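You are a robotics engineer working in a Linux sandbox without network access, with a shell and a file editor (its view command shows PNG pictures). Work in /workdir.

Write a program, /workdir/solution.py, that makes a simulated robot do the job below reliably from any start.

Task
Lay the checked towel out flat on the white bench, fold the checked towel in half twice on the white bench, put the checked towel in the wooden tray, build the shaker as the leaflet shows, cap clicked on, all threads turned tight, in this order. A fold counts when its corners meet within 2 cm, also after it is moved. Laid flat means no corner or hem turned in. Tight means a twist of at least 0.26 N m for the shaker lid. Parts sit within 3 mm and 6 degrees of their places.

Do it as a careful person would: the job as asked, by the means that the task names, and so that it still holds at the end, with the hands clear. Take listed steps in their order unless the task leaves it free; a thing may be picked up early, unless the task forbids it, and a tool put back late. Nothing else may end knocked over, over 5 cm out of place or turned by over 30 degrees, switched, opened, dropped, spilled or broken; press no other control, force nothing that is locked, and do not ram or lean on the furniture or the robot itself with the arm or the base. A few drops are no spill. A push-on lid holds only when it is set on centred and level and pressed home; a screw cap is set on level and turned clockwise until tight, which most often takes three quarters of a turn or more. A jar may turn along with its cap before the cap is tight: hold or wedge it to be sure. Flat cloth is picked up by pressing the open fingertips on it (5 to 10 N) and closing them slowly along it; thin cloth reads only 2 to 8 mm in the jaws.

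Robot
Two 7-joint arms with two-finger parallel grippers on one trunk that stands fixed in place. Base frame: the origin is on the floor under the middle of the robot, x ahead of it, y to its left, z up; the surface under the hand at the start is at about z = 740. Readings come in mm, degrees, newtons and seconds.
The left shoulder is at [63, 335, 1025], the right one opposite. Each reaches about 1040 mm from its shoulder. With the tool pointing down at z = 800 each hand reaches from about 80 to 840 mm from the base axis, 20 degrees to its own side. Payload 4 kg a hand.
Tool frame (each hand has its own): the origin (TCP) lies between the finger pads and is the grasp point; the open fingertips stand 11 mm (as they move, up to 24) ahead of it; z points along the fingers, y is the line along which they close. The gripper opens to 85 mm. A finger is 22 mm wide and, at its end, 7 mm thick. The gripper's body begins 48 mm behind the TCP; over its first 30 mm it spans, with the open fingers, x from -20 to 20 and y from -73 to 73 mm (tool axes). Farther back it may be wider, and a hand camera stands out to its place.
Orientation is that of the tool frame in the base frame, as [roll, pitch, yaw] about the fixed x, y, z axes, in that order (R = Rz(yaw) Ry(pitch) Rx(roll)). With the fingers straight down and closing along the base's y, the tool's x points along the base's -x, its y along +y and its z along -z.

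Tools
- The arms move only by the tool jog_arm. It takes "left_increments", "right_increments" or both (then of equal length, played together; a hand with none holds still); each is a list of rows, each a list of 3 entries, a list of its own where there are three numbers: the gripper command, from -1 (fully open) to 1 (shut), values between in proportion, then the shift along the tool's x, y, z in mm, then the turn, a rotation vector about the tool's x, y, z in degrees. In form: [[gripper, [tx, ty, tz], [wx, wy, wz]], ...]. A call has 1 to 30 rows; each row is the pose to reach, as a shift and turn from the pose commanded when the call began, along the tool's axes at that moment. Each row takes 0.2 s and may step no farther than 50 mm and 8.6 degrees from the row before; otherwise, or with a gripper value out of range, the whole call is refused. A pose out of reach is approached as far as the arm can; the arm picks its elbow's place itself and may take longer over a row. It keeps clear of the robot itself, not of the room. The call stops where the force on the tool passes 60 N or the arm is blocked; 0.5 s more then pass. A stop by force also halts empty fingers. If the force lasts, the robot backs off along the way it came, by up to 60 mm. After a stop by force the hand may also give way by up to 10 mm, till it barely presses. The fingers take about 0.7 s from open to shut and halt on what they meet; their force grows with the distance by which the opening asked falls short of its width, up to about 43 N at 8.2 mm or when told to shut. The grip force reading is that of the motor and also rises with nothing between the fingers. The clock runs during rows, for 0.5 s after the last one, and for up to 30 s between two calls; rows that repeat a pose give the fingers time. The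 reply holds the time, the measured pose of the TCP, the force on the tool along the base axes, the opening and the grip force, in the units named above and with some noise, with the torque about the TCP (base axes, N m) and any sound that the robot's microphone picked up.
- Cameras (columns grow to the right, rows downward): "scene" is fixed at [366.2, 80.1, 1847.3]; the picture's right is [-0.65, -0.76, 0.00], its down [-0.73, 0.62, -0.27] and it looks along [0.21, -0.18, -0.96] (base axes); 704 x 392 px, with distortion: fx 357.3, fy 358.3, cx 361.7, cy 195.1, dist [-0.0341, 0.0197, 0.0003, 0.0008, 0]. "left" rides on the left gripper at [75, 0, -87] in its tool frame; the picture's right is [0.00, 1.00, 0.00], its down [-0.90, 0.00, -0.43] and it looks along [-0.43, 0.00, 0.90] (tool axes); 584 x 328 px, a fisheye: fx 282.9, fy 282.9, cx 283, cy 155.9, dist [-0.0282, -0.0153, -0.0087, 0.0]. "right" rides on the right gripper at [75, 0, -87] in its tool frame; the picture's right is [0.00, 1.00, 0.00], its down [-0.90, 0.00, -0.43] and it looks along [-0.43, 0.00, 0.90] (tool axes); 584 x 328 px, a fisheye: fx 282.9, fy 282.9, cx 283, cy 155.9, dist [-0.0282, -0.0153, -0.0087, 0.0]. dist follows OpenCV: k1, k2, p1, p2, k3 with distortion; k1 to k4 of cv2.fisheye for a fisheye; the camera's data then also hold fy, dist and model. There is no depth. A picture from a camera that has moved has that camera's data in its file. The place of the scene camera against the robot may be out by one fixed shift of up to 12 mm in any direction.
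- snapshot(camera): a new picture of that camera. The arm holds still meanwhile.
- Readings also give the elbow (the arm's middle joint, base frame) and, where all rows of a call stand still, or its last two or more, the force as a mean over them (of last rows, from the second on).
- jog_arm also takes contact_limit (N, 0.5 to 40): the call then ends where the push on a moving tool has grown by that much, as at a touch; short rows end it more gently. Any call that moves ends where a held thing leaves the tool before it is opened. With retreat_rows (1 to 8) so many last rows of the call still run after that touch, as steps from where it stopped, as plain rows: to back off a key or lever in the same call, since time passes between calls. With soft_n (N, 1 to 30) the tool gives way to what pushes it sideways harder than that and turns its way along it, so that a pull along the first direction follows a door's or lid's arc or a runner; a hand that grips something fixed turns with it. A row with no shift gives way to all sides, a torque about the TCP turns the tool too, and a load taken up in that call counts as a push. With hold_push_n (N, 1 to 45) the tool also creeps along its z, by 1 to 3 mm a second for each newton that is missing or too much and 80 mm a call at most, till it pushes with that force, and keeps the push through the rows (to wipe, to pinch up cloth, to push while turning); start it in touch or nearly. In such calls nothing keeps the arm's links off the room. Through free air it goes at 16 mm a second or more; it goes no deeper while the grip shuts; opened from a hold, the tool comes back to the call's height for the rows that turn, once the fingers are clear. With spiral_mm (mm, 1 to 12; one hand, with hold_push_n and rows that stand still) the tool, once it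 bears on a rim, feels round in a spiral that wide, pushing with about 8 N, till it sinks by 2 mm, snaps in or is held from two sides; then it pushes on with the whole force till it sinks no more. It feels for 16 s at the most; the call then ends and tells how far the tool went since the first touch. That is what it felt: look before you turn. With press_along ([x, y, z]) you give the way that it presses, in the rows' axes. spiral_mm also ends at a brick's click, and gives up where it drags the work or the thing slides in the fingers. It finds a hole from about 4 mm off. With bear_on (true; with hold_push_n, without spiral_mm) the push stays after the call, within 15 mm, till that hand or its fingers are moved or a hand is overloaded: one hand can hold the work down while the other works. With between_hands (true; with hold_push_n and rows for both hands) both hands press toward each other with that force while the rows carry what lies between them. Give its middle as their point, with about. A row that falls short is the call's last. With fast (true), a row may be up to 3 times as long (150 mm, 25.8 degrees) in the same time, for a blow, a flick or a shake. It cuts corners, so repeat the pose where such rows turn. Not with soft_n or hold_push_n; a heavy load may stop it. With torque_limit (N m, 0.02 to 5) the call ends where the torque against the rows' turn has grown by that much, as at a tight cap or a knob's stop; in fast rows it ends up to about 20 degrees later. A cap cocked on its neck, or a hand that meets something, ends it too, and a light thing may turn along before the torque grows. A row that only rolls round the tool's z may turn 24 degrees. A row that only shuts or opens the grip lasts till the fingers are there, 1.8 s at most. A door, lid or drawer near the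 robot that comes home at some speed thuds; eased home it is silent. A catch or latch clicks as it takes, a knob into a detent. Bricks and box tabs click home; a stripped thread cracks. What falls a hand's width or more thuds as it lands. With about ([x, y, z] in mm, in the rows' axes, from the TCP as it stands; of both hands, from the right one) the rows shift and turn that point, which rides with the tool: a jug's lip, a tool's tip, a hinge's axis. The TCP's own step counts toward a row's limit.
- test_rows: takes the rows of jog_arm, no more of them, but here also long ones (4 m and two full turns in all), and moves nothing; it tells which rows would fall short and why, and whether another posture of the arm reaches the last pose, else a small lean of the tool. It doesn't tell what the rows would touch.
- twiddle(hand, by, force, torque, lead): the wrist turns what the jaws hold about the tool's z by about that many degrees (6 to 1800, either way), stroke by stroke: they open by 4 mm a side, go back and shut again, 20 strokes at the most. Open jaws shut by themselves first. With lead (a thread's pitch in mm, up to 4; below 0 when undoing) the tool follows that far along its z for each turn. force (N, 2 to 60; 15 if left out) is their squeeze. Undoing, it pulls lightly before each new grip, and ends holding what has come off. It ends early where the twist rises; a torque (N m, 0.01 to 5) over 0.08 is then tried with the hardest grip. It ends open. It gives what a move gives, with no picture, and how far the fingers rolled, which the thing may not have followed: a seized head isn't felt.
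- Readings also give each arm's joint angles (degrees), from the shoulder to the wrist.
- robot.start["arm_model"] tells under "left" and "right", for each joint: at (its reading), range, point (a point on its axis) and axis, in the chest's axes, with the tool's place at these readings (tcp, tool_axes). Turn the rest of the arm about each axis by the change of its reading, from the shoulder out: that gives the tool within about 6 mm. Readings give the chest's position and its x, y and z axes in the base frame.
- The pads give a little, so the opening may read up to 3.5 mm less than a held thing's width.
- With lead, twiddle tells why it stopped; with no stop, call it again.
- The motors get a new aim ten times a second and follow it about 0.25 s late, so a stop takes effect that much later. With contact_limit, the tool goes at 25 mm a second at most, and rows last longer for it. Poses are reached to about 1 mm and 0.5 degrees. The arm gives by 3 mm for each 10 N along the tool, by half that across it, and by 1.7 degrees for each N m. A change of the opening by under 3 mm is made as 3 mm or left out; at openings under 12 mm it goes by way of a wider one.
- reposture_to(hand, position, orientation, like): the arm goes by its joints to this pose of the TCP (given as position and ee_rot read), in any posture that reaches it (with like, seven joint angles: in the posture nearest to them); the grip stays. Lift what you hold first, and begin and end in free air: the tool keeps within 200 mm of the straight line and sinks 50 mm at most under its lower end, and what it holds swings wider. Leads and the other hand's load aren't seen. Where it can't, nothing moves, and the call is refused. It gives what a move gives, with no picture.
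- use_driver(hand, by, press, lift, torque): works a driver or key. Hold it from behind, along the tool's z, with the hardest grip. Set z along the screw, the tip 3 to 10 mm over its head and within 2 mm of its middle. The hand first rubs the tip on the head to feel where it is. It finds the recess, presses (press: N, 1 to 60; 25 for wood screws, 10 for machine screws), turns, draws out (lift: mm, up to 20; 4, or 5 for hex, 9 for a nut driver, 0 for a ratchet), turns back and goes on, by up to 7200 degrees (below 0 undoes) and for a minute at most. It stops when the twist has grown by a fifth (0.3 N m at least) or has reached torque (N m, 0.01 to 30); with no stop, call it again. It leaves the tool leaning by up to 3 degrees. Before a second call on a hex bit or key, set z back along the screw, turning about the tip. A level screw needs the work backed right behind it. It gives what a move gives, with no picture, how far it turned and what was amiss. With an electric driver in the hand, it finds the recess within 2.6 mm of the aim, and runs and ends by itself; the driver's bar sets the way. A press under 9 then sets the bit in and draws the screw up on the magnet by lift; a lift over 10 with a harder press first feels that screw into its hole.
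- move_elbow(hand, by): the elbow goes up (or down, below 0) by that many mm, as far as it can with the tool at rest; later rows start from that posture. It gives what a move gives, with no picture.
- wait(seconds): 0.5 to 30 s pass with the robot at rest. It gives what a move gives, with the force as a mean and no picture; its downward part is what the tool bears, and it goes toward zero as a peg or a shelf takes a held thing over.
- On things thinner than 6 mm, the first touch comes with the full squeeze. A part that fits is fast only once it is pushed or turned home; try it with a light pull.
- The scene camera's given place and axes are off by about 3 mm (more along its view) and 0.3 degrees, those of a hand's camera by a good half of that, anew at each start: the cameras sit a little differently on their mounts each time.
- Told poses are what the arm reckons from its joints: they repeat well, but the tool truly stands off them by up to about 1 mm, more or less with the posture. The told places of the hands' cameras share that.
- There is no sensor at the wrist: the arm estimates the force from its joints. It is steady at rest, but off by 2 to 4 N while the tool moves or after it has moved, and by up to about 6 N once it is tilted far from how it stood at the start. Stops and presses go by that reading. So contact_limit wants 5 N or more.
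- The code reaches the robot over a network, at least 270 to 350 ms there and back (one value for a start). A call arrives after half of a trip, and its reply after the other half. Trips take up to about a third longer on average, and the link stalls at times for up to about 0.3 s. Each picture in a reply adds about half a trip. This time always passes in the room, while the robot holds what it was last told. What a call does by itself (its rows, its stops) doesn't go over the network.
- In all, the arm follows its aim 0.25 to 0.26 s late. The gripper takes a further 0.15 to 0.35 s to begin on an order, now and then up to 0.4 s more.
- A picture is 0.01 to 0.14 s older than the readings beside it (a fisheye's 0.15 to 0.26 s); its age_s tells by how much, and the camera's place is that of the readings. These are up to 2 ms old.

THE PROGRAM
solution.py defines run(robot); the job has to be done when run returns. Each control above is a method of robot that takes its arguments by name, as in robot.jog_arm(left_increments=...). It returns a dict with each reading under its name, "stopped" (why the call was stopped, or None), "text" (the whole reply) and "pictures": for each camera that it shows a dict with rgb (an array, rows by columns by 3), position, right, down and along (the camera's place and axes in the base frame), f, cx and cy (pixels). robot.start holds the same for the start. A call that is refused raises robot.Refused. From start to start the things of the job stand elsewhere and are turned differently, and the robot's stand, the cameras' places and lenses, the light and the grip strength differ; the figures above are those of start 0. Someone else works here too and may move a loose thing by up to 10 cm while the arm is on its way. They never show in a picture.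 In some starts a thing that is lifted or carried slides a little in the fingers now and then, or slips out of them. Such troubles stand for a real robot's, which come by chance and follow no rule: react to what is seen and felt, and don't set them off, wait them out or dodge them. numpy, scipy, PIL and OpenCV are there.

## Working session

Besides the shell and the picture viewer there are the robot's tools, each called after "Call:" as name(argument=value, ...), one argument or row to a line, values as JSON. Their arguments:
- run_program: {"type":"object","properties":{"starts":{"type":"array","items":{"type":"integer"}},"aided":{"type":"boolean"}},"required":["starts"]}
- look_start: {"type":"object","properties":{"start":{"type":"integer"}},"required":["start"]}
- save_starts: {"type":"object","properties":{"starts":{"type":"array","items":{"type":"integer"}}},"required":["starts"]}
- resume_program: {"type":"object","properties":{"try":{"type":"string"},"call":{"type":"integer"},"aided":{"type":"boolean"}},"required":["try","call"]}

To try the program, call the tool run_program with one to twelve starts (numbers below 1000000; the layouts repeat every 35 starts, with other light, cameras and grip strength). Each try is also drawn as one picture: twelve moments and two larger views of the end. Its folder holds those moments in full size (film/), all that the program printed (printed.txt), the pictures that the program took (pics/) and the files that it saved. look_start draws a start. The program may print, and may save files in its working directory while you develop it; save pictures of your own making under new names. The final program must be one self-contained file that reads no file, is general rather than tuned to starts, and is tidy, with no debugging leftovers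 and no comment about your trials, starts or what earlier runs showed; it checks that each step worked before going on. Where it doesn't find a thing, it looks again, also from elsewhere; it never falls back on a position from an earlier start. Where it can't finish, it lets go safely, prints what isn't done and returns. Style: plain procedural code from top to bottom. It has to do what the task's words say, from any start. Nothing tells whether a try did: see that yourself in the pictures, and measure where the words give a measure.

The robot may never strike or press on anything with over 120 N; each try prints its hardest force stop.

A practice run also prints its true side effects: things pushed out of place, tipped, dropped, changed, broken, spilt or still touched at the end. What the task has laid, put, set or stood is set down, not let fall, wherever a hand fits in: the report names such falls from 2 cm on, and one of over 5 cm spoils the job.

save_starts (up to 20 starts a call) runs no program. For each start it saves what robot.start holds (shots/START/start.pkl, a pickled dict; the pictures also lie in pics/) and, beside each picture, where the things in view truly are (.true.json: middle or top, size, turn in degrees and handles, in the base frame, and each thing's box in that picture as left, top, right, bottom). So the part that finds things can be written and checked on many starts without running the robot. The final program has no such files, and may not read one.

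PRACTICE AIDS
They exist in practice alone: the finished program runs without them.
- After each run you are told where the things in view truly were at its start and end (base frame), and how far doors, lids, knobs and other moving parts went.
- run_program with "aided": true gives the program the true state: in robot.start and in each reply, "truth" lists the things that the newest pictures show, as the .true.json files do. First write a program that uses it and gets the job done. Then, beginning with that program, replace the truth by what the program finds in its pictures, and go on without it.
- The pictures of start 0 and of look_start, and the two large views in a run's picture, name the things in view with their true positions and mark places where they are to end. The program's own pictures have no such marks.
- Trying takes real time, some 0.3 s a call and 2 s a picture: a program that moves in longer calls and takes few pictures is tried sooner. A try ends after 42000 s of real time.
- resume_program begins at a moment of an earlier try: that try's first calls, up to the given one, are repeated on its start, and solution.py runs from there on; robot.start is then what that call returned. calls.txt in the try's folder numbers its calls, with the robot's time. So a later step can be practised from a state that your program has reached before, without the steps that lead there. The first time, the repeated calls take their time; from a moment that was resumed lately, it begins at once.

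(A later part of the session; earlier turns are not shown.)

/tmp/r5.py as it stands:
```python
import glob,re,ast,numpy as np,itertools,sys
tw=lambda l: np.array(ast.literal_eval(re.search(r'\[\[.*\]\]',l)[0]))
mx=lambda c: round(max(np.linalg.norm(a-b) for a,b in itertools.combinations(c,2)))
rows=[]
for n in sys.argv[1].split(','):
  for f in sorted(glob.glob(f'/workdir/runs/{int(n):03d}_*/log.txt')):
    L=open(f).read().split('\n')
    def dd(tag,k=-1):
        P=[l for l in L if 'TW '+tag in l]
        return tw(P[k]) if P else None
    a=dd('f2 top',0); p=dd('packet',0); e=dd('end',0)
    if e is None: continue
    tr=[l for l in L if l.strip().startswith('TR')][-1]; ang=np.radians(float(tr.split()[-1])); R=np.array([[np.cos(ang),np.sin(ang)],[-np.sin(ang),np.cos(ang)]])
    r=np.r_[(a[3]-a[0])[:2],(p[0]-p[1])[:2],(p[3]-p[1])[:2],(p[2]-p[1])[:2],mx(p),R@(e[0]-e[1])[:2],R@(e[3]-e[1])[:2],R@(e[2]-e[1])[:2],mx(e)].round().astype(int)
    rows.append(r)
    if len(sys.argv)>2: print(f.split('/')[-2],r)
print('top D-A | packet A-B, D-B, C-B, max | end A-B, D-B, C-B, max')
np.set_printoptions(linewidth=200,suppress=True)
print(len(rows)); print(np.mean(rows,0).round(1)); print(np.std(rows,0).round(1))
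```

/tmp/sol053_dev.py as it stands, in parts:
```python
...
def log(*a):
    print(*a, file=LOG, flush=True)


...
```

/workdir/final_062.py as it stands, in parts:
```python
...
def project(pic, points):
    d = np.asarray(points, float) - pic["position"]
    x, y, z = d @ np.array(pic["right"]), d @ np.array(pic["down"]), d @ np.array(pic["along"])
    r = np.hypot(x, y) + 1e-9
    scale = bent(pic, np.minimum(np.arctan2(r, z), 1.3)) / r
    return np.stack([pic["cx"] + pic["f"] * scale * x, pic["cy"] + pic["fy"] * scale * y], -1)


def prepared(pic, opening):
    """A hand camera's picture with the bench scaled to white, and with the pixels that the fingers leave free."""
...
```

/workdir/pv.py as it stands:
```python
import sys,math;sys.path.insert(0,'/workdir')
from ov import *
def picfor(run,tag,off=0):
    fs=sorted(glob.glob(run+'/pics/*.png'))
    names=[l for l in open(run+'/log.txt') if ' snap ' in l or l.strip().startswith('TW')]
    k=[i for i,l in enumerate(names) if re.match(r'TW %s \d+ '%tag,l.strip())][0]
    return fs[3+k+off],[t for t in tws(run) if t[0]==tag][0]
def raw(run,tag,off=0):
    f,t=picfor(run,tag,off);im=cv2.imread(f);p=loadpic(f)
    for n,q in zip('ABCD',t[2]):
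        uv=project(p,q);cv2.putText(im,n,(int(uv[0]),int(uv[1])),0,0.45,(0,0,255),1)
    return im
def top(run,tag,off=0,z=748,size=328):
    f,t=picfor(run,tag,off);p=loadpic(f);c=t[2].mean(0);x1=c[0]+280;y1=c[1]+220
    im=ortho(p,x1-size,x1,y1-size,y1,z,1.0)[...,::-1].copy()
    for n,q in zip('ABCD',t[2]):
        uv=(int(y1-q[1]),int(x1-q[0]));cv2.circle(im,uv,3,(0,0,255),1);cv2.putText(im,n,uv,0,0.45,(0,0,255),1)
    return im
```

```bash
cd /workdir; python3 /tmp/r5.py 51,52,53,61 v 2>/dev/null; python3 /tmp/r5.py 47,48,49,50 2>/dev/null; ls runs/053_* runs/061_start3028 | head -30
```

```text
051_start1120 [  2  -1   5  -4  10 -10  -1  -4  15   3   0   8  -8   0   1  12]
051_start1121 [-1 -1  2  0  2 -6 -1 -4  7 -2  1  0 -6 -2 -3  8]
051_start1122 [ 3 -1  0  4  2 -2  0 -3  9  0  4  4 -3  1 -2  9]
051_start1123 [  0 -11   3 -12  11 -18  -2  -4  21   5 -12  15 -19  -2  -2  24]
051_start1124 [-1 -1  3 -6  8 -8  2 -7 12 -2 -1  4 -6  2 -4  8]
051_start1125 [-1 -1 -4  2 -6 -6 -3 -4 12 -9  6 -8 -4 -4 -2 12]
051_start1126 [ -5  -1   5 -13   4 -14  -1  -8  17  -2  -6   1 -10  -1  -3  10]
051_start1127 [ -2  -1   4  -6   0  -9   2  -8  14   4  -8   2 -11   3  -8  13]
051_start1128 [ 0 -1  2 -2  3 -6  0 -3  7 -1  2  1 -5  1 -1  7]
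051_start1129 [-1 -1  3  3  3 -1  0 -7 14 -3  5  2 -1  0 -5 11]
051_start1130 [ 0 -1  0  6  1 -1 -1 -3 11 -6  7 -2 -2 -1 -2 10]
051_start1131 [-4 -1  3 -3 -1 -7 -2 -3 11  0 -2  1 -8  2 -3  8]
052_start1129 [ 4 -1  0 13  0  6  0 -2 17 -5 11 -1  4 -1 -3 15]
052_start1132 [  0  -1   9 -10   8 -13   2  -7  15   2  -6   5 -12   2  -4  13]
052_start1133 [  0  -1   7  -9  10 -14   1  -9  18   5  -5  11 -12   4  -7  17]
052_start1134 [-2 -1  3 -4  3 -7  1 -6 13 -1 -2  1 -7  2 -3  9]
052_start1135 [-2 -1 -4  5 -4 -2 -2 -4 13 -7  8 -5  0 -1 -2 12]
052_start1136 [ 1  0 -4  6 -2 -4 -4 -2 11 -5  6 -2 -6 -2 -1 13]
052_start1137 [ -4  -1   0  -2  -2  -5  -4  -6   8 -14  -1 -10  -5 -10  -4  14]
052_start1138 [ 0 -1 -2  3 -1  0  1 -6 11 -2  7 -1  0  1 -2 11]
052_start1139 [  4   0  -8   7  -6  -1  -3  -2  12 -11  11  -6  -1  -2   0  16]
052_start1140 [ -2   0  -3   4  -4  -3  -2  -7  15 -10   7  -9  -1   0  -5  17]
052_start1141 [-1 -1  2  3  1 -2 -1 -6 12 -1  5  1 -1  0 -3  9]
052_start1142 [ 0 -1  1  2  2 -1  3 -6 11 -2  6  5 -1  7 -6 15]
053_start1143 [ -3  -1  -3  -7  -3 -10   3  -7  11  -5  -4  -1 -11   4  -4  11]
053_start1144 [-3 -1 -2  3 -5 -6 -3 -5 13 -8  7 -7 -2 -1 -2 13]
053_start1145 [-3 -1  0 -6 -1 -9 -4 -5  9 -3 -3 -1 -9 -2 -4 10]
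053_start1146 [ 6 -1 -3  7  4 -5 -1  1 14 -7  8  0 -5  2  2 16]
053_start1147 [ 1 -1  1  5  5 -4 -3 -1 16 -6  7 -1 -4 -1 -1 12]
053_start1148 [-3 -1  3 -3  2 -6 -2 -5  8  3  2  3 -3  0 -2  6]
053_start1149 [-2 -1  0  0  2 -6 -1 -2  7 -1  2  2 -5  1  1  7]
053_start1150 [-1 -1  3 -4  4 -8  2 -7 10  2 -1  2 -6  1 -3  7]
053_start1151 [-2 -1 -2  4 -5  0 -3 -3  7 -3  4 -3 -2  0 -3  8]
053_start1152 [ 6 -1  5  5 10 -5 -2 -1 13  4  3 10 -7 -1  0 13]
053_start1153 [ 0 -1  0  1 -1 -4 -1 -3  6 -5  2 -4 -5 -1 -1  8]
053_start1154 [ 0 -1 -5  8 -5  6  0 -5 14 -7  9 -8  5  2 -5 17]
061_start1149 [-3 -1  1  3 -1 -3 -4  4  8 -5  2 -5 -4 -4  3  8]
061_start1168 [ 0 -8  7  1 11 -1  0 -6 12  4  0  7 -2  0 -3  8]
061_start1169 [ 1 -1 -4 13 -3  4  0  1 18 -7 15 -6  4  0  2 18]
061_start2127 [ -5 -10   3   4   4  -8   1  -3  12  -6   7   3  -9   3  -1  19]
061_start2129 [-2 -1 -6  7 -2 -4  1 -3 15 -7  9 -2 -3  1 -1 14]
061_start2220 [ -5  -3  -4   2  -1   0   1  -7  11 -11   0   1  -2  -1  -4  12]
061_start3023 [ -1  -1  -6  14  -7   6  -2  -2  20 -10  16  -8   6  -2   1  19]
061_start3025 [ -1 -12   0  -5   2 -15   2  -3  15   1  -5   3 -15   2   0  15]
061_start3028 [ 10 -10  12  -9  17 -17   1  -7  24  14  -8  23 -16   3  -5  28]
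061_start3040 [  0   0  -6  10  -4   0   2  -5  18 -18  14 -13  -1   2  -3  26]
061_start3044 [ 0 -1 -8 11 -3 -1 -5  2 14 -6 13 -2  1 -3  3 14]
top D-A | packet A-B, D-B, C-B, max | end A-B, D-B, C-B, max
47
[-0.5 -1.9  0.3  1.1  1.3 -4.9 -0.7 -4.1 12.8 -3.2  3.   0.2 -4.7  0.1 -2.2 12.8]
[2.9 2.9 4.3 6.5 5.3 5.5 2.  2.7 3.9 5.7 6.3 6.5 5.2 2.6 2.4 4.9]
top D-A | packet A-B, D-B, C-B, max | end A-B, D-B, C-B, max
23
[-2.3 -1.2  1.7 -0.6  2.5 -6.1 -0.3 -4.3 13.  -1.5  1.7  1.1 -5.3  0.3 -2.1 12.8]
[2.7 1.  4.4 5.9 4.6 6.2 3.1 4.9 6.5 5.2 5.5 6.  5.2 4.1 4.8 5.5]
runs/053_start1143:
calls.txt
film
film.png
log.txt
pics
printed.txt
solution.py

runs/053_start1144:
calls.txt
film
film.png
log.txt
pics
printed.txt
solution.py

runs/053_start1145:
calls.txt
film
film.png
log.txt
pics
printed.txt
solution.py

runs/053_start1146:
calls.txt
film
```

```bash
cd /workdir; for r in 051_start1123 061_start3028 061_start3025 061_start2127 061_start1168 053_start1149; do echo "== $r"; grep -E "variant|TW (f1|under|c shut|c slipped|missed|rod|scooped|f2 top|f2 pull|f2 low|f2 laid|f2 open|packet|end)|>> (overhang|lifted|left side|scene)" runs/$r/log.txt | cut -c1-170 | uniq | awk '{k=$2$3; if(k!=p) print; p=k}'; done
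```

```text
== 051_start1123
    >> variant None {}
    >> scene [ 591. -100.] 381.4 [826, 843] (array([580.97688469, 164.45954122]), np.float64(3.0))
   TW f1 71 [[360, 63, 736], [369, -249, 741], [370, -257, 742], [361, 57, 738]] 0.52 760.0
   TW f1 72 [[360, 63, 736], [369, -249, 741], [370, -257, 742], [361, 57, 738]] 0.52 760.0
    >> left side 2
   TW under 81 [[380, 44, 782], [370, -248, 741], [371, -256, 742], [379, 41, 781]] 0.52 782.0
    >> overhang 2.4
   TW c shut 84 [[388, 49, 772], [369, -246, 741], [367, -250, 742], [382, 43, 782]] 0.52 782.0
   TW rod 88 [[403, 32, 833], [365, -239, 740], [363, -243, 741], [396, 23, 841]] 0.48 841.0
   TW scooped 97 [[395, 32, 835], [368, -232, 741], [366, -237, 742], [396, 22, 839]] 0.47 839.0
   TW f2 top 101 [[412, 51, 905], [391, -121, 741], [389, -125, 742], [412, 40, 907]] 0.33 907.0
   TW f2 pull 106 [[416, -39, 838], [391, -119, 741], [389, -124, 742], [412, -50, 835]] 0.26 861.0
   TW f2 low 112 [[415, -88, 796], [391, -119, 741], [389, -124, 742], [411, -97, 791]] 0.26 800.0
   TW f2 laid 116 [[415, -86, 788], [391, -98, 741], [389, -102, 745], [412, -94, 782]] 0.25 788.0
   TW f2 open 120 [[392, -110, 743], [389, -98, 741], [387, -102, 742], [400, -116, 744]] 0.26 768.0
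   TW packet 123 [[392, -110, 743], [389, -98, 741], [387, -102, 742], [400, -116, 744]] 0.26 768.0
   TW under 138 [[371, -122, 759], [370, -108, 760], [369, -112, 763], [379, -127, 754]] 0.26 771.0
    >> overhang 4.8
   TW end 150 [[486, 115, 750], [480, 127, 747], [478, 125, 749], [496, 109, 750]] 0.27 773.0
   TW end 272 [[486, 115, 750], [480, 127, 747], [478, 125, 749], [496, 109, 750]] 0.27 773.0
== 061_start3028
    >> variant None {}
    >> scene [589. -48.] 381.0 [810, 786] (array([578.57131429, 283.95607133]), np.float64(15.0))
   TW f1 70 [[360, 117, 733], [367, -198, 741], [369, -205, 742], [361, 109, 737]] 0.52 760.0
   TW f1 71 [[360, 117, 733], [367, -198, 741], [369, -205, 742], [361, 109, 737]] 0.52 760.0
    >> left side 2
   TW under 80 [[376, 102, 776], [367, -198, 741], [369, -205, 741], [373, 97, 773]] 0.52 776.0
    >> overhang 2.3
   TW c shut 83 [[378, 100, 780], [359, -186, 734], [360, -193, 736], [376, 94, 783]] 0.5 783.0
    >> lifted 2.3
   TW rod 87 [[394, 82, 838], [358, -184, 737], [358, -190, 738], [391, 74, 841]] 0.49 841.0
   TW scooped 97 [[386, 79, 842], [360, -179, 737], [362, -186, 738], [394, 80, 835]] 0.47 842.0
   TW f2 top 101 [[408, 103, 906], [391, -71, 741], [392, -78, 742], [418, 93, 906]] 0.34 906.0
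   TW f2 pull 106 [[407, 17, 840], [391, -71, 741], [392, -78, 742], [417, -6, 827]] 0.27 861.0
   TW f2 low 112 [[407, -34, 798], [391, -66, 741], [392, -73, 742], [415, -56, 780]] 0.26 802.0
   TW f2 laid 116 [[410, -35, 793], [388, -55, 741], [389, -62, 742], [416, -49, 780]] 0.26 795.0
   TW f2 open 120 [[399, -62, 751], [387, -53, 741], [388, -60, 742], [404, -70, 745]] 0.27 767.0
   TW packet 123 [[399, -62, 751], [387, -53, 741], [388, -60, 742], [404, -70, 745]] 0.27 767.0
   TW under 138 [[376, -71, 762], [367, -61, 764], [368, -68, 764], [379, -77, 752]] 0.26 771.0
    >> overhang 4.3
   TW end 150 [[507, 182, 755], [491, 186, 747], [495, 182, 748], [517, 176, 750]] 0.28 784.0
== 061_start3025
    >> variant None {}
    >> scene [ 588. -148.] 380.8 [808, 800] (array([634.06537708, 180.42371035]), np.float64(13.5))
   TW f1 63 [[358, 15, 735], [367, -301, 741], [368, -307, 742], [359, 7, 737]] 0.52 760.0
   TW f1 64 [[358, 15, 735], [367, -301, 741], [368, -307, 742], [359, 7, 737]] 0.52 760.0
    >> left side 3
   TW under 73 [[377, 0, 777], [369, -299, 741], [371, -304, 742], [377, -3, 774]] 0.53 777.0
    >> overhang 2.0
   TW c shut 75 [[379, -3, 777], [357, -284, 734], [359, -289, 736], [375, -13, 782]] 0.5 782.0
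    >> lifted 2.0
   TW c slipped 78 [[393, -21, 834], [354, -281, 735], [357, -287, 737], [394, -22, 835]] 0.49 835.0
   TW missed 82 [[376, -4, 779], [355, -282, 732], [358, -287, 734], [376, -6, 781]] 0.5 781.0
   TW under 88 [[384, 2, 785], [355, -282, 732], [358, -287, 734], [384, -1, 786]] 0.51 786.0
    >> overhang 2.4
   TW c shut 90 [[398, 9, 778], [352, -274, 726], [353, -277, 728], [394, 3, 788]] 0.51 788.0
    >> lifted 2.4
   TW rod 94 [[409, -15, 843], [349, -261, 717], [350, -264, 719], [404, -19, 849]] 0.47 849.0
   TW scooped 103 [[399, -22, 849], [356, -257, 712], [356, -260, 715], [395, -22, 852]] 0.44 852.0
   TW rod 107 [[408, -14, 843], [353, -256, 715], [353, -259, 718], [404, -19, 849]] 0.46 849.0
   TW scooped 117 [[400, -20, 847], [353, -256, 716], [354, -259, 719], [396, -20, 850]] 0.45 850.0
   TW f2 top 121 [[415, 0, 917], [382, -153, 741], [384, -156, 742], [414, -12, 921]] 0.31 921.0
   TW f2 pull 126 [[404, -69, 850], [380, -157, 741], [383, -160, 742], [405, -83, 847]] 0.26 860.0
   TW f2 low 132 [[405, -126, 807], [380, -157, 741], [383, -160, 742], [405, -139, 802]] 0.25 811.0
   TW f2 laid 136 [[408, -121, 800], [377, -138, 741], [379, -140, 742], [406, -131, 797]] 0.24 803.0
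   TW f2 open 140 [[377, -143, 744], [377, -138, 741], [379, -141, 742], [379, -153, 742]] 0.26 767.0
   TW packet 143 [[377, -143, 744], [377, -138, 741], [379, -141, 742], [379, -153, 742]] 0.26 767.0
   TW under 158 [[363, -148, 765], [363, -142, 763], [365, -145, 762], [363, -158, 762]] 0.25 774.0
    >> overhang 4.1
   TW end 170 [[541, 79, 751], [539, 84, 747], [541, 84, 749], [545, 70, 748]] 0.27 774.0
== 061_start2127
    >> variant None {}
    >> scene [586. -50.] 378.8 [826, 842] (array([635.61953887, 286.19732165]), np.float64(7.5))
   TW f1 56 [[359, 119, 729], [364, -196, 742], [366, -200, 743], [359, 114, 736]] 0.52 759.0
   TW f1 57 [[359, 119, 729], [364, -196, 742], [366, -200, 743], [359, 114, 736]] 0.52 759.0
    >> left side -1
   TW under 66 [[376, 107, 773], [364, -196, 743], [366, -200, 743], [373, 102, 776]] 0.52 776.0
    >> overhang 2.9
   TW c shut 69 [[375, 107, 773], [360, -190, 735], [361, -194, 736], [372, 99, 781]] 0.51 781.0
    >> lifted 2.3
   TW rod 73 [[388, 90, 830], [350, -174, 719], [351, -179, 721], [386, 80, 840]] 0.46 840.0
   TW scooped 83 [[380, 85, 838], [353, -171, 718], [354, -176, 720], [376, 78, 843]] 0.45 843.0
   TW f2 top 87 [[409, 98, 905], [395, -73, 743], [397, -75, 744], [404, 88, 909]] 0.33 909.0
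   TW f2 pull 92 [[415, 11, 840], [394, -64, 743], [396, -66, 744], [413, 0, 838]] 0.28 869.0
   TW f2 low 98 [[414, -27, 797], [394, -64, 743], [396, -66, 744], [414, -39, 793]] 0.25 809.0
   TW f2 laid 102 [[413, -31, 791], [393, -58, 743], [395, -60, 744], [413, -43, 787]] 0.24 791.0
   TW f2 open 106 [[396, -53, 747], [393, -57, 742], [394, -60, 743], [397, -65, 744]] 0.27 778.0
   TW packet 109 [[396, -53, 747], [393, -57, 742], [394, -60, 743], [397, -65, 744]] 0.27 778.0
   TW under 124 [[368, -66, 766], [365, -69, 762], [367, -71, 762], [368, -77, 761]] 0.26 779.0
    >> overhang 4.9
   TW end 137 [[533, 201, 751], [540, 195, 748], [543, 194, 749], [544, 186, 751]] 0.29 770.0
== 061_start1168
    >> variant None {}
    >> scene [488. -97.] 281.5 [706, 739] (array([522.15789363, 215.36079286]), np.float64(-3.0))
   TW f1 63 [[259, 71, 735], [269, -245, 741], [270, -251, 742], [260, 62, 738]] 0.52 759.0
   TW f1 64 [[259, 71, 735], [269, -245, 741], [270, -251, 742], [260, 62, 738]] 0.52 759.0
    >> left side 3
   TW under 73 [[276, 56, 774], [269, -245, 741], [271, -251, 741], [273, 51, 773]] 0.52 774.0
    >> overhang 2.8
   TW c shut 75 [[280, 56, 775], [261, -235, 736], [261, -239, 737], [276, 49, 776]] 0.51 777.0
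    >> lifted 2.5
   TW rod 79 [[294, 37, 835], [256, -227, 735], [256, -232, 736], [288, 31, 834]] 0.49 835.0
   TW scooped 90 [[284, 33, 836], [259, -223, 734], [259, -229, 735], [284, 28, 835]] 0.46 836.0
   TW f2 top 94 [[314, 47, 905], [288, -123, 741], [289, -128, 742], [314, 39, 902]] 0.34 905.0
   TW f2 pull 99 [[310, -45, 839], [288, -123, 741], [289, -128, 742], [312, -49, 832]] 0.28 861.0
   TW f2 low 105 [[309, -91, 797], [288, -122, 741], [288, -128, 742], [312, -94, 788]] 0.27 801.0
   TW f2 laid 109 [[310, -103, 786], [288, -122, 741], [288, -128, 742], [312, -103, 779]] 0.27 787.0
   TW f2 open 113 [[295, -121, 745], [288, -122, 741], [288, -128, 742], [299, -123, 744]] 0.27 768.0
   TW packet 116 [[295, -121, 745], [288, -122, 741], [288, -128, 742], [299, -123, 744]] 0.27 768.0
   TW under 131 [[274, -116, 765], [270, -116, 764], [270, -122, 766], [277, -118, 760]] 0.26 771.0
    >> overhang 5.2
   TW end 143 [[411, 152, 751], [407, 152, 747], [407, 149, 748], [414, 150, 750]] 0.27 778.0
== 053_start1149
    >> variant None {}
    >> scene [589. -50.] 381.6 [829, 853] (array([630.99126117, 250.28348346]), np.float64(-21.0))
   TW f1 79 [[360, 124, 735], [368, -190, 739], [371, -200, 743], [360, 115, 737]] 0.52 760.0
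   TW f1 80 [[360, 124, 735], [368, -190, 739], [371, -200, 743], [360, 115, 737]] 0.52 760.0
    >> left side 4
   TW under 89 [[377, 103, 783], [368, -189, 739], [371, -200, 743], [375, 99, 780]] 0.51 783.0
    >> overhang 2.4
   TW c shut 91 [[378, 105, 779], [367, -187, 738], [365, -190, 742], [377, 104, 781]] 0.51 781.0
   TW rod 95 [[389, 84, 837], [367, -187, 738], [365, -189, 743], [387, 84, 838]] 0.47 838.0
   TW scooped 104 [[380, 83, 840], [371, -180, 740], [370, -182, 743], [379, 83, 840]] 0.46 840.0
   TW f2 top 108 [[401, 89, 909], [391, -83, 741], [390, -85, 743], [399, 88, 909]] 0.34 909.0
   TW f2 pull 113 [[400, -11, 837], [392, -82, 741], [390, -84, 743], [399, -11, 836]] 0.28 855.0
   TW f2 low 119 [[400, -61, 795], [392, -83, 741], [390, -84, 743], [398, -61, 794]] 0.27 796.0
   TW f2 laid 123 [[400, -63, 788], [390, -77, 741], [389, -79, 743], [399, -63, 786]] 0.27 788.0
   TW f2 open 127 [[389, -76, 745], [389, -76, 741], [388, -78, 743], [391, -82, 743]] 0.27 768.0
   TW packet 130 [[389, -76, 745], [389, -76, 741], [388, -78, 743], [391, -82, 743]] 0.27 768.0
   TW under 145 [[369, -72, 770], [368, -72, 764], [367, -73, 767], [369, -78, 766]] 0.26 772.0
    >> overhang 4.3
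   TW end 157 [[502, 241, 752], [502, 239, 747], [503, 240, 749], [502, 234, 750]] 0.27 775.0
   TW end 300 [[502, 241, 752], [502, 239, 747], [503, 240, 749], [502, 234, 750]] 0.27 775.0
```

```bash
cd /workdir; diff <(sed -n '/^def grip_overhang/,/^def slide_off/p;/^def take_left_side/,/^def slid_by/p' /tmp/sol053_dev.py) <(sed -n '/^def grip_overhang/,/^def slide_off/p;/^def take_left_side/,/^def slid_by/p' src/c_towel.py); cat > /tmp/r8.py <<'E'
import glob,re,ast,numpy as np,itertools,sys
tw=lambda l: np.array(ast.literal_eval(re.search(r'\[\[.*\]\]',l)[0]))
mx=lambda c: round(max(np.linalg.norm(a-b) for a,b in itertools.combinations(c,2)))
for n in sys.argv[1].split(','):
  for f in sorted(glob.glob(f'/workdir/runs/{int(n):03d}_*/log.txt')):
    L=open(f).read().split('\n')
    def idx(tag,k=-1):
        P=[i for i,l in enumerate(L) if 'TW '+tag in l]
        return P[k] if P else None
    if idx('end') is None or idx('c shut') is None: continue
    def hand(i,h='l'):
        for j in range(i,0,-1):
            m=re.match(r'\d+ t \S+ '+h+r' (\[.*?\]) (\[.*?\]) F (\[.*?\]) gap (\S+) (\S+) q (\[.*?\])',L[j])
            if m: return [np.array(ast.literal_eval(g)) for g in m.groups()]
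    edge=float(re.search(r'\] (\S+) \[',[l for l in L if '>> scene' in l][0])[1])
    cs=idx('c shut'); un=[i for i,l in enumerate(L[:cs]) if 'TW under' in l][-1]
    f1=tw(L[idx('f1')]); u=tw(L[un]); c=tw(L[cs]); t=tw(L[idx('f2 top',0)]); p=tw(L[idx('packet',0)]); e=tw(L[idx('end',0)])
    hu=hand(un); hc=hand(cs); ht=hand(idx('f2 top',0)); hr=hand(cs,'r')
    print(f.split('/')[-2][:3]+f.split('/')[-2][9:],round(edge),'f1 A',(f1[0]-[edge,0,740]).round().astype(int)[[0,2]],'D',(f1[3]-[edge,f1[0][1],740]).round().astype(int),'tcp-A',(hc[0]-f1[0])[:2].round().astype(int),'dB',(c[1]-u[1])[:2],'gap',hc[3],hc[4],'top A',(t[0]-ht[0]).round().astype(int),'D',(t[3]-ht[0]).round().astype(int),'pk',((p[0]+p[3]-p[1]-p[2])/2)[:2],mx(p),mx(e))
E
python3 /tmp/r8.py 50,51,52,53,61
```

```text
1c1
< def grip_overhang(hand, place, inward, r, opening, way, bite, layers):
---
> def grip_overhang(hand, place, inward, r, opening, way, bite, layers, holds=lambda: True):
25c25
<     if has_layers(hand, layers):
---
>     if has_layers(hand, layers) and holds():
34c34,35
<     """The left hand takes the two overhanging corners and lifts the left edge by them. Then the right takes the far end of that edge."""
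---
>     """The left hand takes the two overhanging corners and lifts the left edge by them. Then the right takes the far end of that edge.
>     Gives how far from its usual place the left hand holds the corners."""
45,46c46,65
<     play({"right": [by_tips("right", np.r_[square - 20 * away - 30 * across, TOP + z], 0, (0, 15, 0)) for z in (60, 60, 30, 12, 12)]})
<     bear({"right": [here("right", 0)] * 4}, 9, press_along=downward("right"), bear_on=True)
---
> 
>     def hold_down(*heights):
>         play({"right": [by_tips("right", np.r_[square - 20 * away - 30 * across, TOP + z], 0, (0, 15, 0)) for z in heights]})
>         bear({"right": [here("right", 0)] * 4}, 9, press_along=downward("right"), bear_on=True)
> 
>     def both_come_up():
>         """Lifts the corners. Where one stays behind, the other is laid back."""
>         tw("c shut", "left")  #dev
>         grip = pos("left"), rot("left")
>         move("right", pos("right") + 25 * UP, step=10)
>         now.update({"left roll": -28, "right roll": 0})
>         carry({"left": tip("left") + [3 - 75 * rot("left")[0, 2], -13, 53]}, {"left": -15}, 6)
>         log("    >> lifted", gap("left"))  #dev
>         if gap("left") >= 2.05:
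>             return True
>         tw("c slipped", "left")  #dev
>         move("left", *grip, step=10)
>         hold_down(20, 12, 12)
>         return False
>     hold_down(60, 60, 30, 12, 12)
49c68,71
<     if not any(grip_overhang("left", corner + shift, -leftward, r, 85, way, 33, 2) for shift in ((0, 0), (1, 4), (2, -4), (0, 9))):
---
>     shifts = (0, 0), (2, 4), (3, -4), (2, 9), (3, 0)
>     shifts = [(-9, 0)] * FORCE + list(shifts[FORCE:])  #dev
>     held = next((shift for shift in shifts if grip_overhang("left", corner + shift, -leftward, r, 85, way, 33, 2, both_come_up)), None)
>     if held is None:
51,56d72
<     tw("c shut", "left")  #dev
<     move("right", pos("right") + 25 * UP, step=10)
<     now.update({"left roll": -28, "right roll": 0})
<     carry({"left": tip("left") + [3 - 75 * rot("left")[0, 2], -13, 53]}, {"left": -15}, 6)
<     if gap("left") < 2.05:
<         raise Trouble("one of the two corners slipped out of the fingers")
68c84
<             return
---
>             return held
0511120 333 f1 A [-23  -6] D [-21  -9  -3] tcp-A [ 12 -29] dB [0 2] gap 2.4 31.9 top A [10  0 15] D [12 -1 15] pk [ 8. -5.] 15 12
0511121 381 f1 A [-21  -6] D [-20  -8  -3] tcp-A [ 10 -26] dB [-2  4] gap 2.4 34.7 top A [ 7  0 15] D [ 6 -1 15] pk [ 2.5 -1. ] 7 8
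0511122 381 f1 A [-23  -4] D [-22  -9  -1] tcp-A [ 11 -22] dB [-4  6] gap 2.4 29.9 top A [ 5  1 14] D [ 8  0 14] pk [1.  2.5] 9 9
0511123 381 f1 A [-21  -4] D [-20  -6  -2] tcp-A [ 10 -27] dB [-1  2] gap 2.4 33.5 top A [17 12 11] D [17  1 13] pk [  8. -13.] 21 24
0511124 330 f1 A [-22  -7] D [-20  -9  -4] tcp-A [ 10 -29] dB [-7 11] gap 2.6 39.7 top A [ 6  1 17] D [ 5  0 13] pk [ 4.5 -3.5] 12 8
0511125 382 f1 A [-22  -8] D [-22  -7  -5] tcp-A [ 10 -27] dB [0 2] gap 2.3 37.9 top A [ 0  0 13] D [-1 -1 15] pk [-3.5  0. ] 12 12
0511126 331 f1 A [-21  -9] D [-22  -7  -5] tcp-A [ 10 -31] dB [-3  6] gap 2.9 27.8 top A [ 7  0 18] D [ 2 -1 16] pk [ 5.  -9.5] 17 10
0511127 333 f1 A [-22  -7] D [-21  -9  -4] tcp-A [ 11 -32] dB [-3  5] gap 3.2 32.7 top A [ 3  0 17] D [ 1 -1 14] pk [ 1.  -3.5] 14 13
0511128 382 f1 A [-22  -7] D [-20 -10  -4] tcp-A [ 12 -25] dB [-4  6] gap 2.4 35.0 top A [ 4  0 16] D [ 4 -1 14] pk [ 2.5 -2.5] 7 7
0511129 280 f1 A [-18  -9] D [-20 -10  -5] tcp-A [  8 -28] dB [-1  2] gap 3.1 25.4 top A [ 5  1 13] D [4 0 8] pk [3.  4.5] 14 11
0511130 281 f1 A [-22  -8] D [-20  -9  -5] tcp-A [ 10 -25] dB [-2  4] gap 2.4 42.4 top A [ 1  1 12] D [ 1  0 10] pk [1. 4.] 11 10
0511131 282 f1 A [-22  -6] D [-22  -8  -1] tcp-A [ 11 -28] dB [-1  2] gap 2.4 42.8 top A [ 7  1 15] D [ 3  0 15] pk [ 2.  -3.5] 11 8
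0521129 280 f1 A [-19 -10] D [-19 -10  -6] tcp-A [  8 -27] dB [-1  2] gap 2.4 24.1 top A [12  1 12] D [16  0 14] pk [ 0.  10.5] 17 15
0521132 329 f1 A [-20 -10] D [-19 -12  -6] tcp-A [  8 -30] dB [-8 12] gap 2.6 43.0 top A [ 9  0 17] D [ 9 -1 16] pk [ 7.5 -8. ] 15 13
0521133 280 f1 A [-20  -8] D [-20 -10  -4] tcp-A [  9 -28] dB [-7 11] gap 2.4 35.0 top A [12  1 17] D [12  0 15] pk [ 8. -7.] 18 17
0521134 282 f1 A [-21  -9] D [-21  -9  -6] tcp-A [  9 -28] dB [-6  9] gap 2.9 36.8 top A [ 5  0 17] D [ 3  0 15] pk [ 2.5 -2.5] 13 9
0521135 382 f1 A [-22  -7] D [-21  -8  -3] tcp-A [ 10 -28] dB [0 1] gap 2.4 31.7 top A [ 6  0 15] D [ 4  0 16] pk [-3.   3.5] 13 12
0521136 332 f1 A [-22  -4] D [-22 -10  -2] tcp-A [ 10 -27] dB [-1  2] gap 2.3 37.9 top A [ 3  0 14] D [ 4  0 14] pk [-1.  2.] 11 13
0521137 232 f1 A [-20  -6] D [-22 -10  -2] tcp-A [  9 -31] dB [-3  6] gap 2.4 42.1 top A [ 9  1 17] D [ 5  0 16] pk [ 1.  -0.5] 8 14
0521138 380 f1 A [-22  -9] D [-21  -9  -6] tcp-A [ 10 -25] dB [-3  6] gap 2.8 38.6 top A [-1  0 11] D [-1 -1  8] pk [-2.   4.5] 11 11
0521139 330 f1 A [-23  -6] D [-19  -6  -2] tcp-A [ 12 -24] dB [-1  3] gap 2.4 29.7 top A [ 1  0 12] D [ 5  0 13] pk [-5.5  4. ] 12 16
0521140 231 f1 A [-21  -8] D [-21  -8  -5] tcp-A [  9 -27] dB [-1  3] gap 2.9 31.5 top A [ 3  0 14] D [ 1  0 13] pk [-2.5  4. ] 15 17
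0521141 330 f1 A [-20 -12] D [-20  -8  -8] tcp-A [  9 -27] dB [0 1] gap 3.0 38.6 top A [ 1  1 10] D [ 0  0 10] pk [2.  3.5] 12 9
0521142 331 f1 A [-21 -10] D [-21 -10  -6] tcp-A [ 11 -26] dB [-1  3] gap 3.7 38.9 top A [ 2  1 11] D [2 0 4] pk [0.  3.5] 11 15
0531143 333 f1 A [-20  -8] D [-20 -10  -5] tcp-A [  9 -30] dB [-6 10] gap 2.3 34.7 top A [ 7  0 19] D [ 4 -1 16] pk [-4.5 -5. ] 11 11
0531144 280 f1 A [-20  -9] D [-20  -8  -5] tcp-A [  8 -28] dB [-2  3] gap 2.3 43.6 top A [ 8  0 15] D [ 5 -1 16] pk [-2.  1.] 13 13
0531145 381 f1 A [-19  -3] D [-21 -12   0] tcp-A [  8 -28] dB [-4  6] gap 2.8 40.8 top A [ 9  1 16] D [ 6  0 14] pk [ 1.5 -5. ] 9 10
0531146 380 f1 A [-24  -9] D [-21  -8  -5] tcp-A [ 12 -22] dB [-1  3] gap 2.4 35.5 top A [ 5  1 13] D [11  0 14] pk [1.  0.5] 14 16
0531147 383 f1 A [-20  -8] D [-20 -11  -4] tcp-A [  8 -26] dB [0 3] gap 2.4 39.8 top A [ 9  0 14] D [10  0 15] pk [4.5 1. ] 16 12
0531148 332 f1 A [-20  -7] D [-20  -7  -3] tcp-A [  9 -28] dB [-1  4] gap 2.4 37.0 top A [10  0 16] D [ 7 -1 15] pk [ 3.5 -2. ] 8 6
0531149 382 f1 A [-22  -5] D [-22  -9  -3] tcp-A [ 10 -26] dB [-1  2] gap 2.4 38.6 top A [ 6  1 15] D [ 4  0 15] pk [ 1.5 -2. ] 7 7
0531150 230 f1 A [-20 -10] D [-19  -9  -6] tcp-A [ 10 -30] dB [-4  5] gap 4.1 21.9 top A [ 8  1 18] D [ 6  0 15] pk [ 2.5 -2.5] 10 7
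0531151 334 f1 A [-22  -2] D [-22  -7   0] tcp-A [ 11 -25] dB [-3  4] gap 2.4 40.5 top A [ 4  0 16] D [ 2 -1 16] pk [-2.   3.5] 7 8
0531152 381 f1 A [-21 -10] D [-20  -9  -5] tcp-A [  9 -23] dB [0 2] gap 2.4 36.1 top A [ 3  0 12] D [ 9 -1 14] pk [8.5 0.5] 13 13
0531153 379 f1 A [-22  -8] D [-21  -8  -5] tcp-A [ 11 -26] dB [-2  3] gap 2.3 36.7 top A [ 5  0 16] D [ 5 -1 15] pk [0. 0.] 6 8
0531154 379 f1 A [-21 -11] D [-20  -9  -8] tcp-A [ 10 -23] dB [-4  6] gap 3.2 37.0 top A [-3  0  8] D [-3  0  3] pk [-5.   9.5] 14 17
0611149 382 f1 A [-20  -7] D [-23 -10  -2] tcp-A [ 10 -25] dB [-1  0] gap 2.4 38.5 top A [10  1 13] D [ 7  0 15] pk [ 2. -2.] 8 8
0611168 282 f1 A [-22  -5] D [-22  -9  -2] tcp-A [  2 -25] dB [-8 10] gap 2.8 23.5 top A [19  6 12] D [19 -2  9] pk [9. 3.] 12 8
0611169 280 f1 A [-20 -11] D [-20 -10  -7] tcp-A [ 10 -22] dB [-1  2] gap 2.3 45.0 top A [ 3  1 11] D [ 4  0 12] pk [-3.5  8. ] 18 18
0612127 379 f1 A [-20 -11] D [-20  -5  -4] tcp-A [  0 -27] dB [-4  6] gap 2.9 28.9 top A [17 10 12] D [12  0 16] pk [ 3.  -0.5] 12 19
0612129 380 f1 A [-20  -8] D [-20  -8  -4] tcp-A [ 11 -21] dB [-2  1] gap 2.4 40.5 top A [ 2  0 12] D [ 0 -1 16] pk [-4.5  3. ] 15 14
0612220 381 f1 A [-22  -9] D [-22  -8  -2] tcp-A [  0 -29] dB [-7 11] gap 2.3 43.5 top A [17  3 15] D [12  0 15] pk [-3.   4.5] 11 12
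0613023 280 f1 A [-19 -10] D [-19 -10  -6] tcp-A [ 10 -21] dB [-2  4] gap 2.4 40.5 top A [0 2 6] D [0 0 7] pk [-5.5 11. ] 20 19
0613025 381 f1 A [-23  -5] D [-22  -8  -3] tcp-A [ 13 -23] dB [-3  8] gap 2.4 42.7 top A [20 10 23] D [19 -2 27] pk [ 0.  -8.5] 15 15
0613028 381 f1 A [-21  -7] D [-20  -8  -3] tcp-A [  1 -28] dB [-8 12] gap 2.3 30.5 top A [13 13 12] D [23  3 12] pk [14.  -9.5] 24 28
0613040 226 f1 A [-18 -12] D [-16  -8  -8] tcp-A [ 10 -21] dB [-4  8] gap 2.8 36.5 top A [-2 -1  6] D [-2 -1  4] pk [-6.   7.5] 18 26
0613044 379 f1 A [-21 -11] D [-20  -8  -8] tcp-A [ 12 -21] dB [-3  4] gap 2.4 33.8 top A [ 3  1 10] D [ 3  0 15] pk [-3.  4.] 14 14
```

```bash
cd /workdir; cat /tmp/m.py; ls runs/051_start1123/pics | wc -l; ls runs/053_start1154/pics | wc -l; ls runs/061_start3028/pics | wc -l; grep -n "snap" runs/053_start1154/log.txt | head -50; cat /tmp/tv3.py | head -40
```

```text
import sys,glob,cv2,numpy as np
run,cols=sys.argv[1],int(sys.argv[2]); sc=float(sys.argv[3])
a=[]
for n in sys.argv[4:]:
    r=run
    if ':' in n: r,n=n.split(':')
    f=glob.glob(f'/workdir/runs/*{r}/pics/{int(n):03d}_*.png')[-1]
    im=cv2.resize(cv2.imread(f),None,fx=sc,fy=sc,interpolation=cv2.INTER_AREA); cv2.putText(im,n,(5,15),0,0.5,(0,255,255),1); a.append(im)
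while len(a)%cols: a.append(a[0]*0)
cv2.imwrite('/tmp/v.png',np.vstack([np.hstack(a[i:i+cols]) for i in range(0,len(a),cols)]))
132
148
94
4:2 snap left 85.1 
16:5 snap left 85.1 start
26:6 snap right 85.1 start
38:8 snap left 85.1 start
48:9 snap right 85.1 start
68:13 snap right 85.1 survey
80:16 snap right 85.1 survey
102:20 snap left 85.1 survey
112:21 snap right 85.1 survey
142:31 snap left 84.9 l1
152:32 snap right 85.1 l1
184:43 snap left 85.1 flat
194:44 snap right 85.1 flat
227:55 snap left 84.9 f1
237:56 snap right 85.1 f1
258:65 snap left 84.9 under
269:67 snap left 3.2 c shut
281:71 snap right 80.7 rod
293:74 snap right 43.7 scoop
303:76 snap right 12.0 raised
313:78 snap right 12.0 drawn
324:80 snap right 2.3 scooped
339:84 snap left 2.3 f2 top
349:85 snap right 2.3 f2 top
369:89 snap left 2.3 f2 pull
379:90 snap right 2.3 f2 pull
393:92 snap left 2.3 f2 pull
403:93 snap right 2.3 f2 pull
417:95 snap left 2.3 f2 low
430:97 snap left 2.3 f2 low
443:99 snap left 2.3 f2 laid
454:101 snap right 26.5 f2 far off
465:103 snap left 13.1 f2 open
477:106 snap right 85.1 packet
489:108 snap left 84.9 tray
502:112 snap left 84.9 t pushed
514:114 snap left 84.9 t pushed
527:116 snap left 84.9 t pushed
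543:121 snap left 84.9 under
555:123 snap left 4.8 t pinched
568:127 snap left 3.9 t hang
580:130 snap left 4.8 t laid
592:133 snap left 85.1 end
606:136 snap right 85.1 survey
618:139 snap right 85.1 survey
635:141 snap right 85.1 close bottle
654:150 snap right 85.1 close bottle
672:157 snap right 85.1 close ball
697:168 snap right 85.1 close strainer
718:175 snap right 9.2 seat strainer
import sys,math;sys.path.insert(0,'/workdir')
from pv import *
exec(open('/workdir/see.py').read())
for s in (0,1,9,24,20,27,5,7,11,12,16):
    r='runs/020_start%d'%s
    f,t=picfor(r,'f1');fl,_=picfor(r,'f1',-1)
    P=[loadpic(fl),loadpic(f)];c=(P[0]['position']+P[1]['position'])[:2]/2
    print(s,[np.round(x,2) for x in far_edge(*towel_mask(P,c,752))],t[2].mean(0))
```

```bash
cd /workdir; ls runs/053_start1154/pics | grep png | tr '\n' ' '; cat pv.py; cat > /tmp/lp.py <<'E'
import sys,glob,json,re,ast,numpy as np,cv2
from PIL import Image
sys.path.insert(0,'/workdir')
def picfiles(run):
    fs=sorted(glob.glob(f'/workdir/runs/{run}/pics/*.png'))
    return fs
E
cat runs/053_start1154/pics/$(ls runs/053_start1154/pics | grep left.json | tail -1)
```

```text
000_left.png 000_right.png 000_scene.png 002_left.png 006_left.png 007_right.png 009_left.png 010_right.png 016_right.png 019_right.png 025_left.png 026_right.png 040_left.png 041_right.png 057_left.png 058_right.png 072_left.png 073_right.png 085_left.png 087_left.png 092_right.png 095_right.png 098_right.png 100_right.png 102_right.png 107_left.png 108_right.png 112_left.png 113_right.png 116_left.png 117_right.png 119_left.png 121_left.png 123_left.png 126_right.png 128_left.png 131_right.png 134_left.png 139_left.png 141_left.png 143_left.png 149_left.png 151_left.png 156_left.png 159_left.png 163_left.png 166_right.png 169_right.png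 171_right.png 181_right.png 189_right.png 201_right.png 209_right.png 214_right.png 217_right.png 228_right.png 230_right.png 239_right.png 244_right.png 246_right.png 257_right.png 266_right.png 269_right.png 274_right.png 285_right.png 296_right.png 302_right.png 312_right.png 318_right.png 329_right.png 335_right.png 343_right.png 345_right.png 351_right.png import sys,math;sys.path.insert(0,'/workdir')
from ov import *
def picfor(run,tag,off=0):
    fs=sorted(glob.glob(run+'/pics/*.png'))
    names=[l for l in open(run+'/log.txt') if ' snap ' in l or l.strip().startswith('TW')]
    k=[i for i,l in enumerate(names) if re.match(r'TW %s \d+ '%tag,l.strip())][0]
    return fs[3+k+off],[t for t in tws(run) if t[0]==tag][0]
def raw(run,tag,off=0):
    f,t=picfor(run,tag,off);im=cv2.imread(f);p=loadpic(f)
    for n,q in zip('ABCD',t[2]):
        uv=project(p,q);cv2.putText(im,n,(int(uv[0]),int(uv[1])),0,0.45,(0,0,255),1)
    return im
def top(run,tag,off=0,z=748,size=328):
    f,t=picfor(run,tag,off);p=loadpic(f);c=t[2].mean(0);x1=c[0]+280;y1=c[1]+220
    im=ortho(p,x1-size,x1,y1-size,y1,z,1.0)[...,::-1].copy()
    for n,q in zip('ABCD',t[2]):
        uv=(int(y1-q[1]),int(x1-q[0]));cv2.circle(im,uv,3,(0,0,255),1);cv2.putText(im,n,uv,0,0.45,(0,0,255),1)
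    return im
{"position": [660.4, 195.9, 1057.3], "right": [-1.0, 0.0042, 0.0021], "down": [0.0047, 0.9017, 0.4323], "along": [-0.0001, 0.4324, -0.9017], "f": 282.9, "cx": 283.0, "cy": 155.9, "fy": 282.9, "dist": [-0.0282, -0.0153, -0.0087, 0.0], "model": "fisheye", "age_s": 0.182}
```

```bash
cd /workdir; cat > /tmp/lp.py <<'E'
import sys,glob,json,re,ast,numpy as np,cv2
from PIL import Image
sys.path.insert(0,'/workdir')
import final_062 as S
def snaps(run):
    """[(tag, hand, gap, file, corners, hands)]"""
    fs=sorted(glob.glob(f'/workdir/runs/{run}/pics/*.png'))[3:]
    L=open(f'/workdir/runs/{run}/log.txt').read().split('\n')
    out=[]; hands={}
    for i,l in enumerate(L):
        m=re.match(r'\d+ t \S+ (\w) (\[.*?\]) (\[.*?\]) F (\[.*?\]) gap (\S+) (\S+) q',l)
        if m: hands[m[1]]=[np.array(ast.literal_eval(g)) for g in m.groups()[1:]]
        m=re.match(r'\d+ snap (\w+) (\S+) ?(.*)',l)
        if m:
            c=None
            for k in L[i+1:i+12]:
                if re.match(r'\d',k): break
                if ' TW ' in k: c=np.array(ast.literal_eval(re.search(r'\[\[.*\]\]',k)[0]),float)
            out.append(dict(tag=m[3].strip(),hand=m[1],gap=float(m[2]),file=fs[len(out)] if len(out)<len(fs) else None,c=c,hands=dict(hands)))
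    return out
def load(s):
    d=json.load(open(s['file'][:-3]+'json')); d['rgb']=np.array(Image.open(s['file']).convert('RGB'))
    for k in ('position','right','down','along'): d[k]=np.array(d[k])
    return S.prepared(d,s['gap'])
def raw(s,sc=1):
    im=cv2.resize(cv2.imread(s['file']),None,fx=sc,fy=sc); p=load(s)
    if s['c'] is not None:
      for n,q in zip('ABCD',s['c']):
        uv=(S.project(p,q)*sc).astype(int); cv2.circle(im,tuple(int(v) for v in uv),2,(0,0,255),-1); cv2.putText(im,n,(int(uv[0]),int(uv[1])),0,0.45,(0,0,255),1)
    cv2.putText(im,s['file'].split('/')[-3][-4:]+' '+s['tag'],(5,15),0,0.5,(0,255,255),1)
    return im
def mont(a,cols):
    a=list(a)
    while len(a)%cols: a.append(a[0]*0)
    cv2.imwrite('/tmp/v.png',np.vstack([np.hstack(a[i:i+cols]) for i in range(0,len(a),cols)]))
def get(ss,tag,k=0,hand='left'):
    return [s for s in ss if s['tag']==tag and s['hand']==hand][k]
E
python3 - <<'E'
import sys; sys.path.insert(0,'/tmp')
from lp import *
a=[]
for r in ('053_start1154','052_start1133','051_start1123'):
    ss=snaps(r)
    a+=[raw(get(ss,t,k),0.85) for t,k in (('c shut',0),('f2 top',0),('f2 low',1))]
mont(a,3)
E
```

```text
(no output)
```

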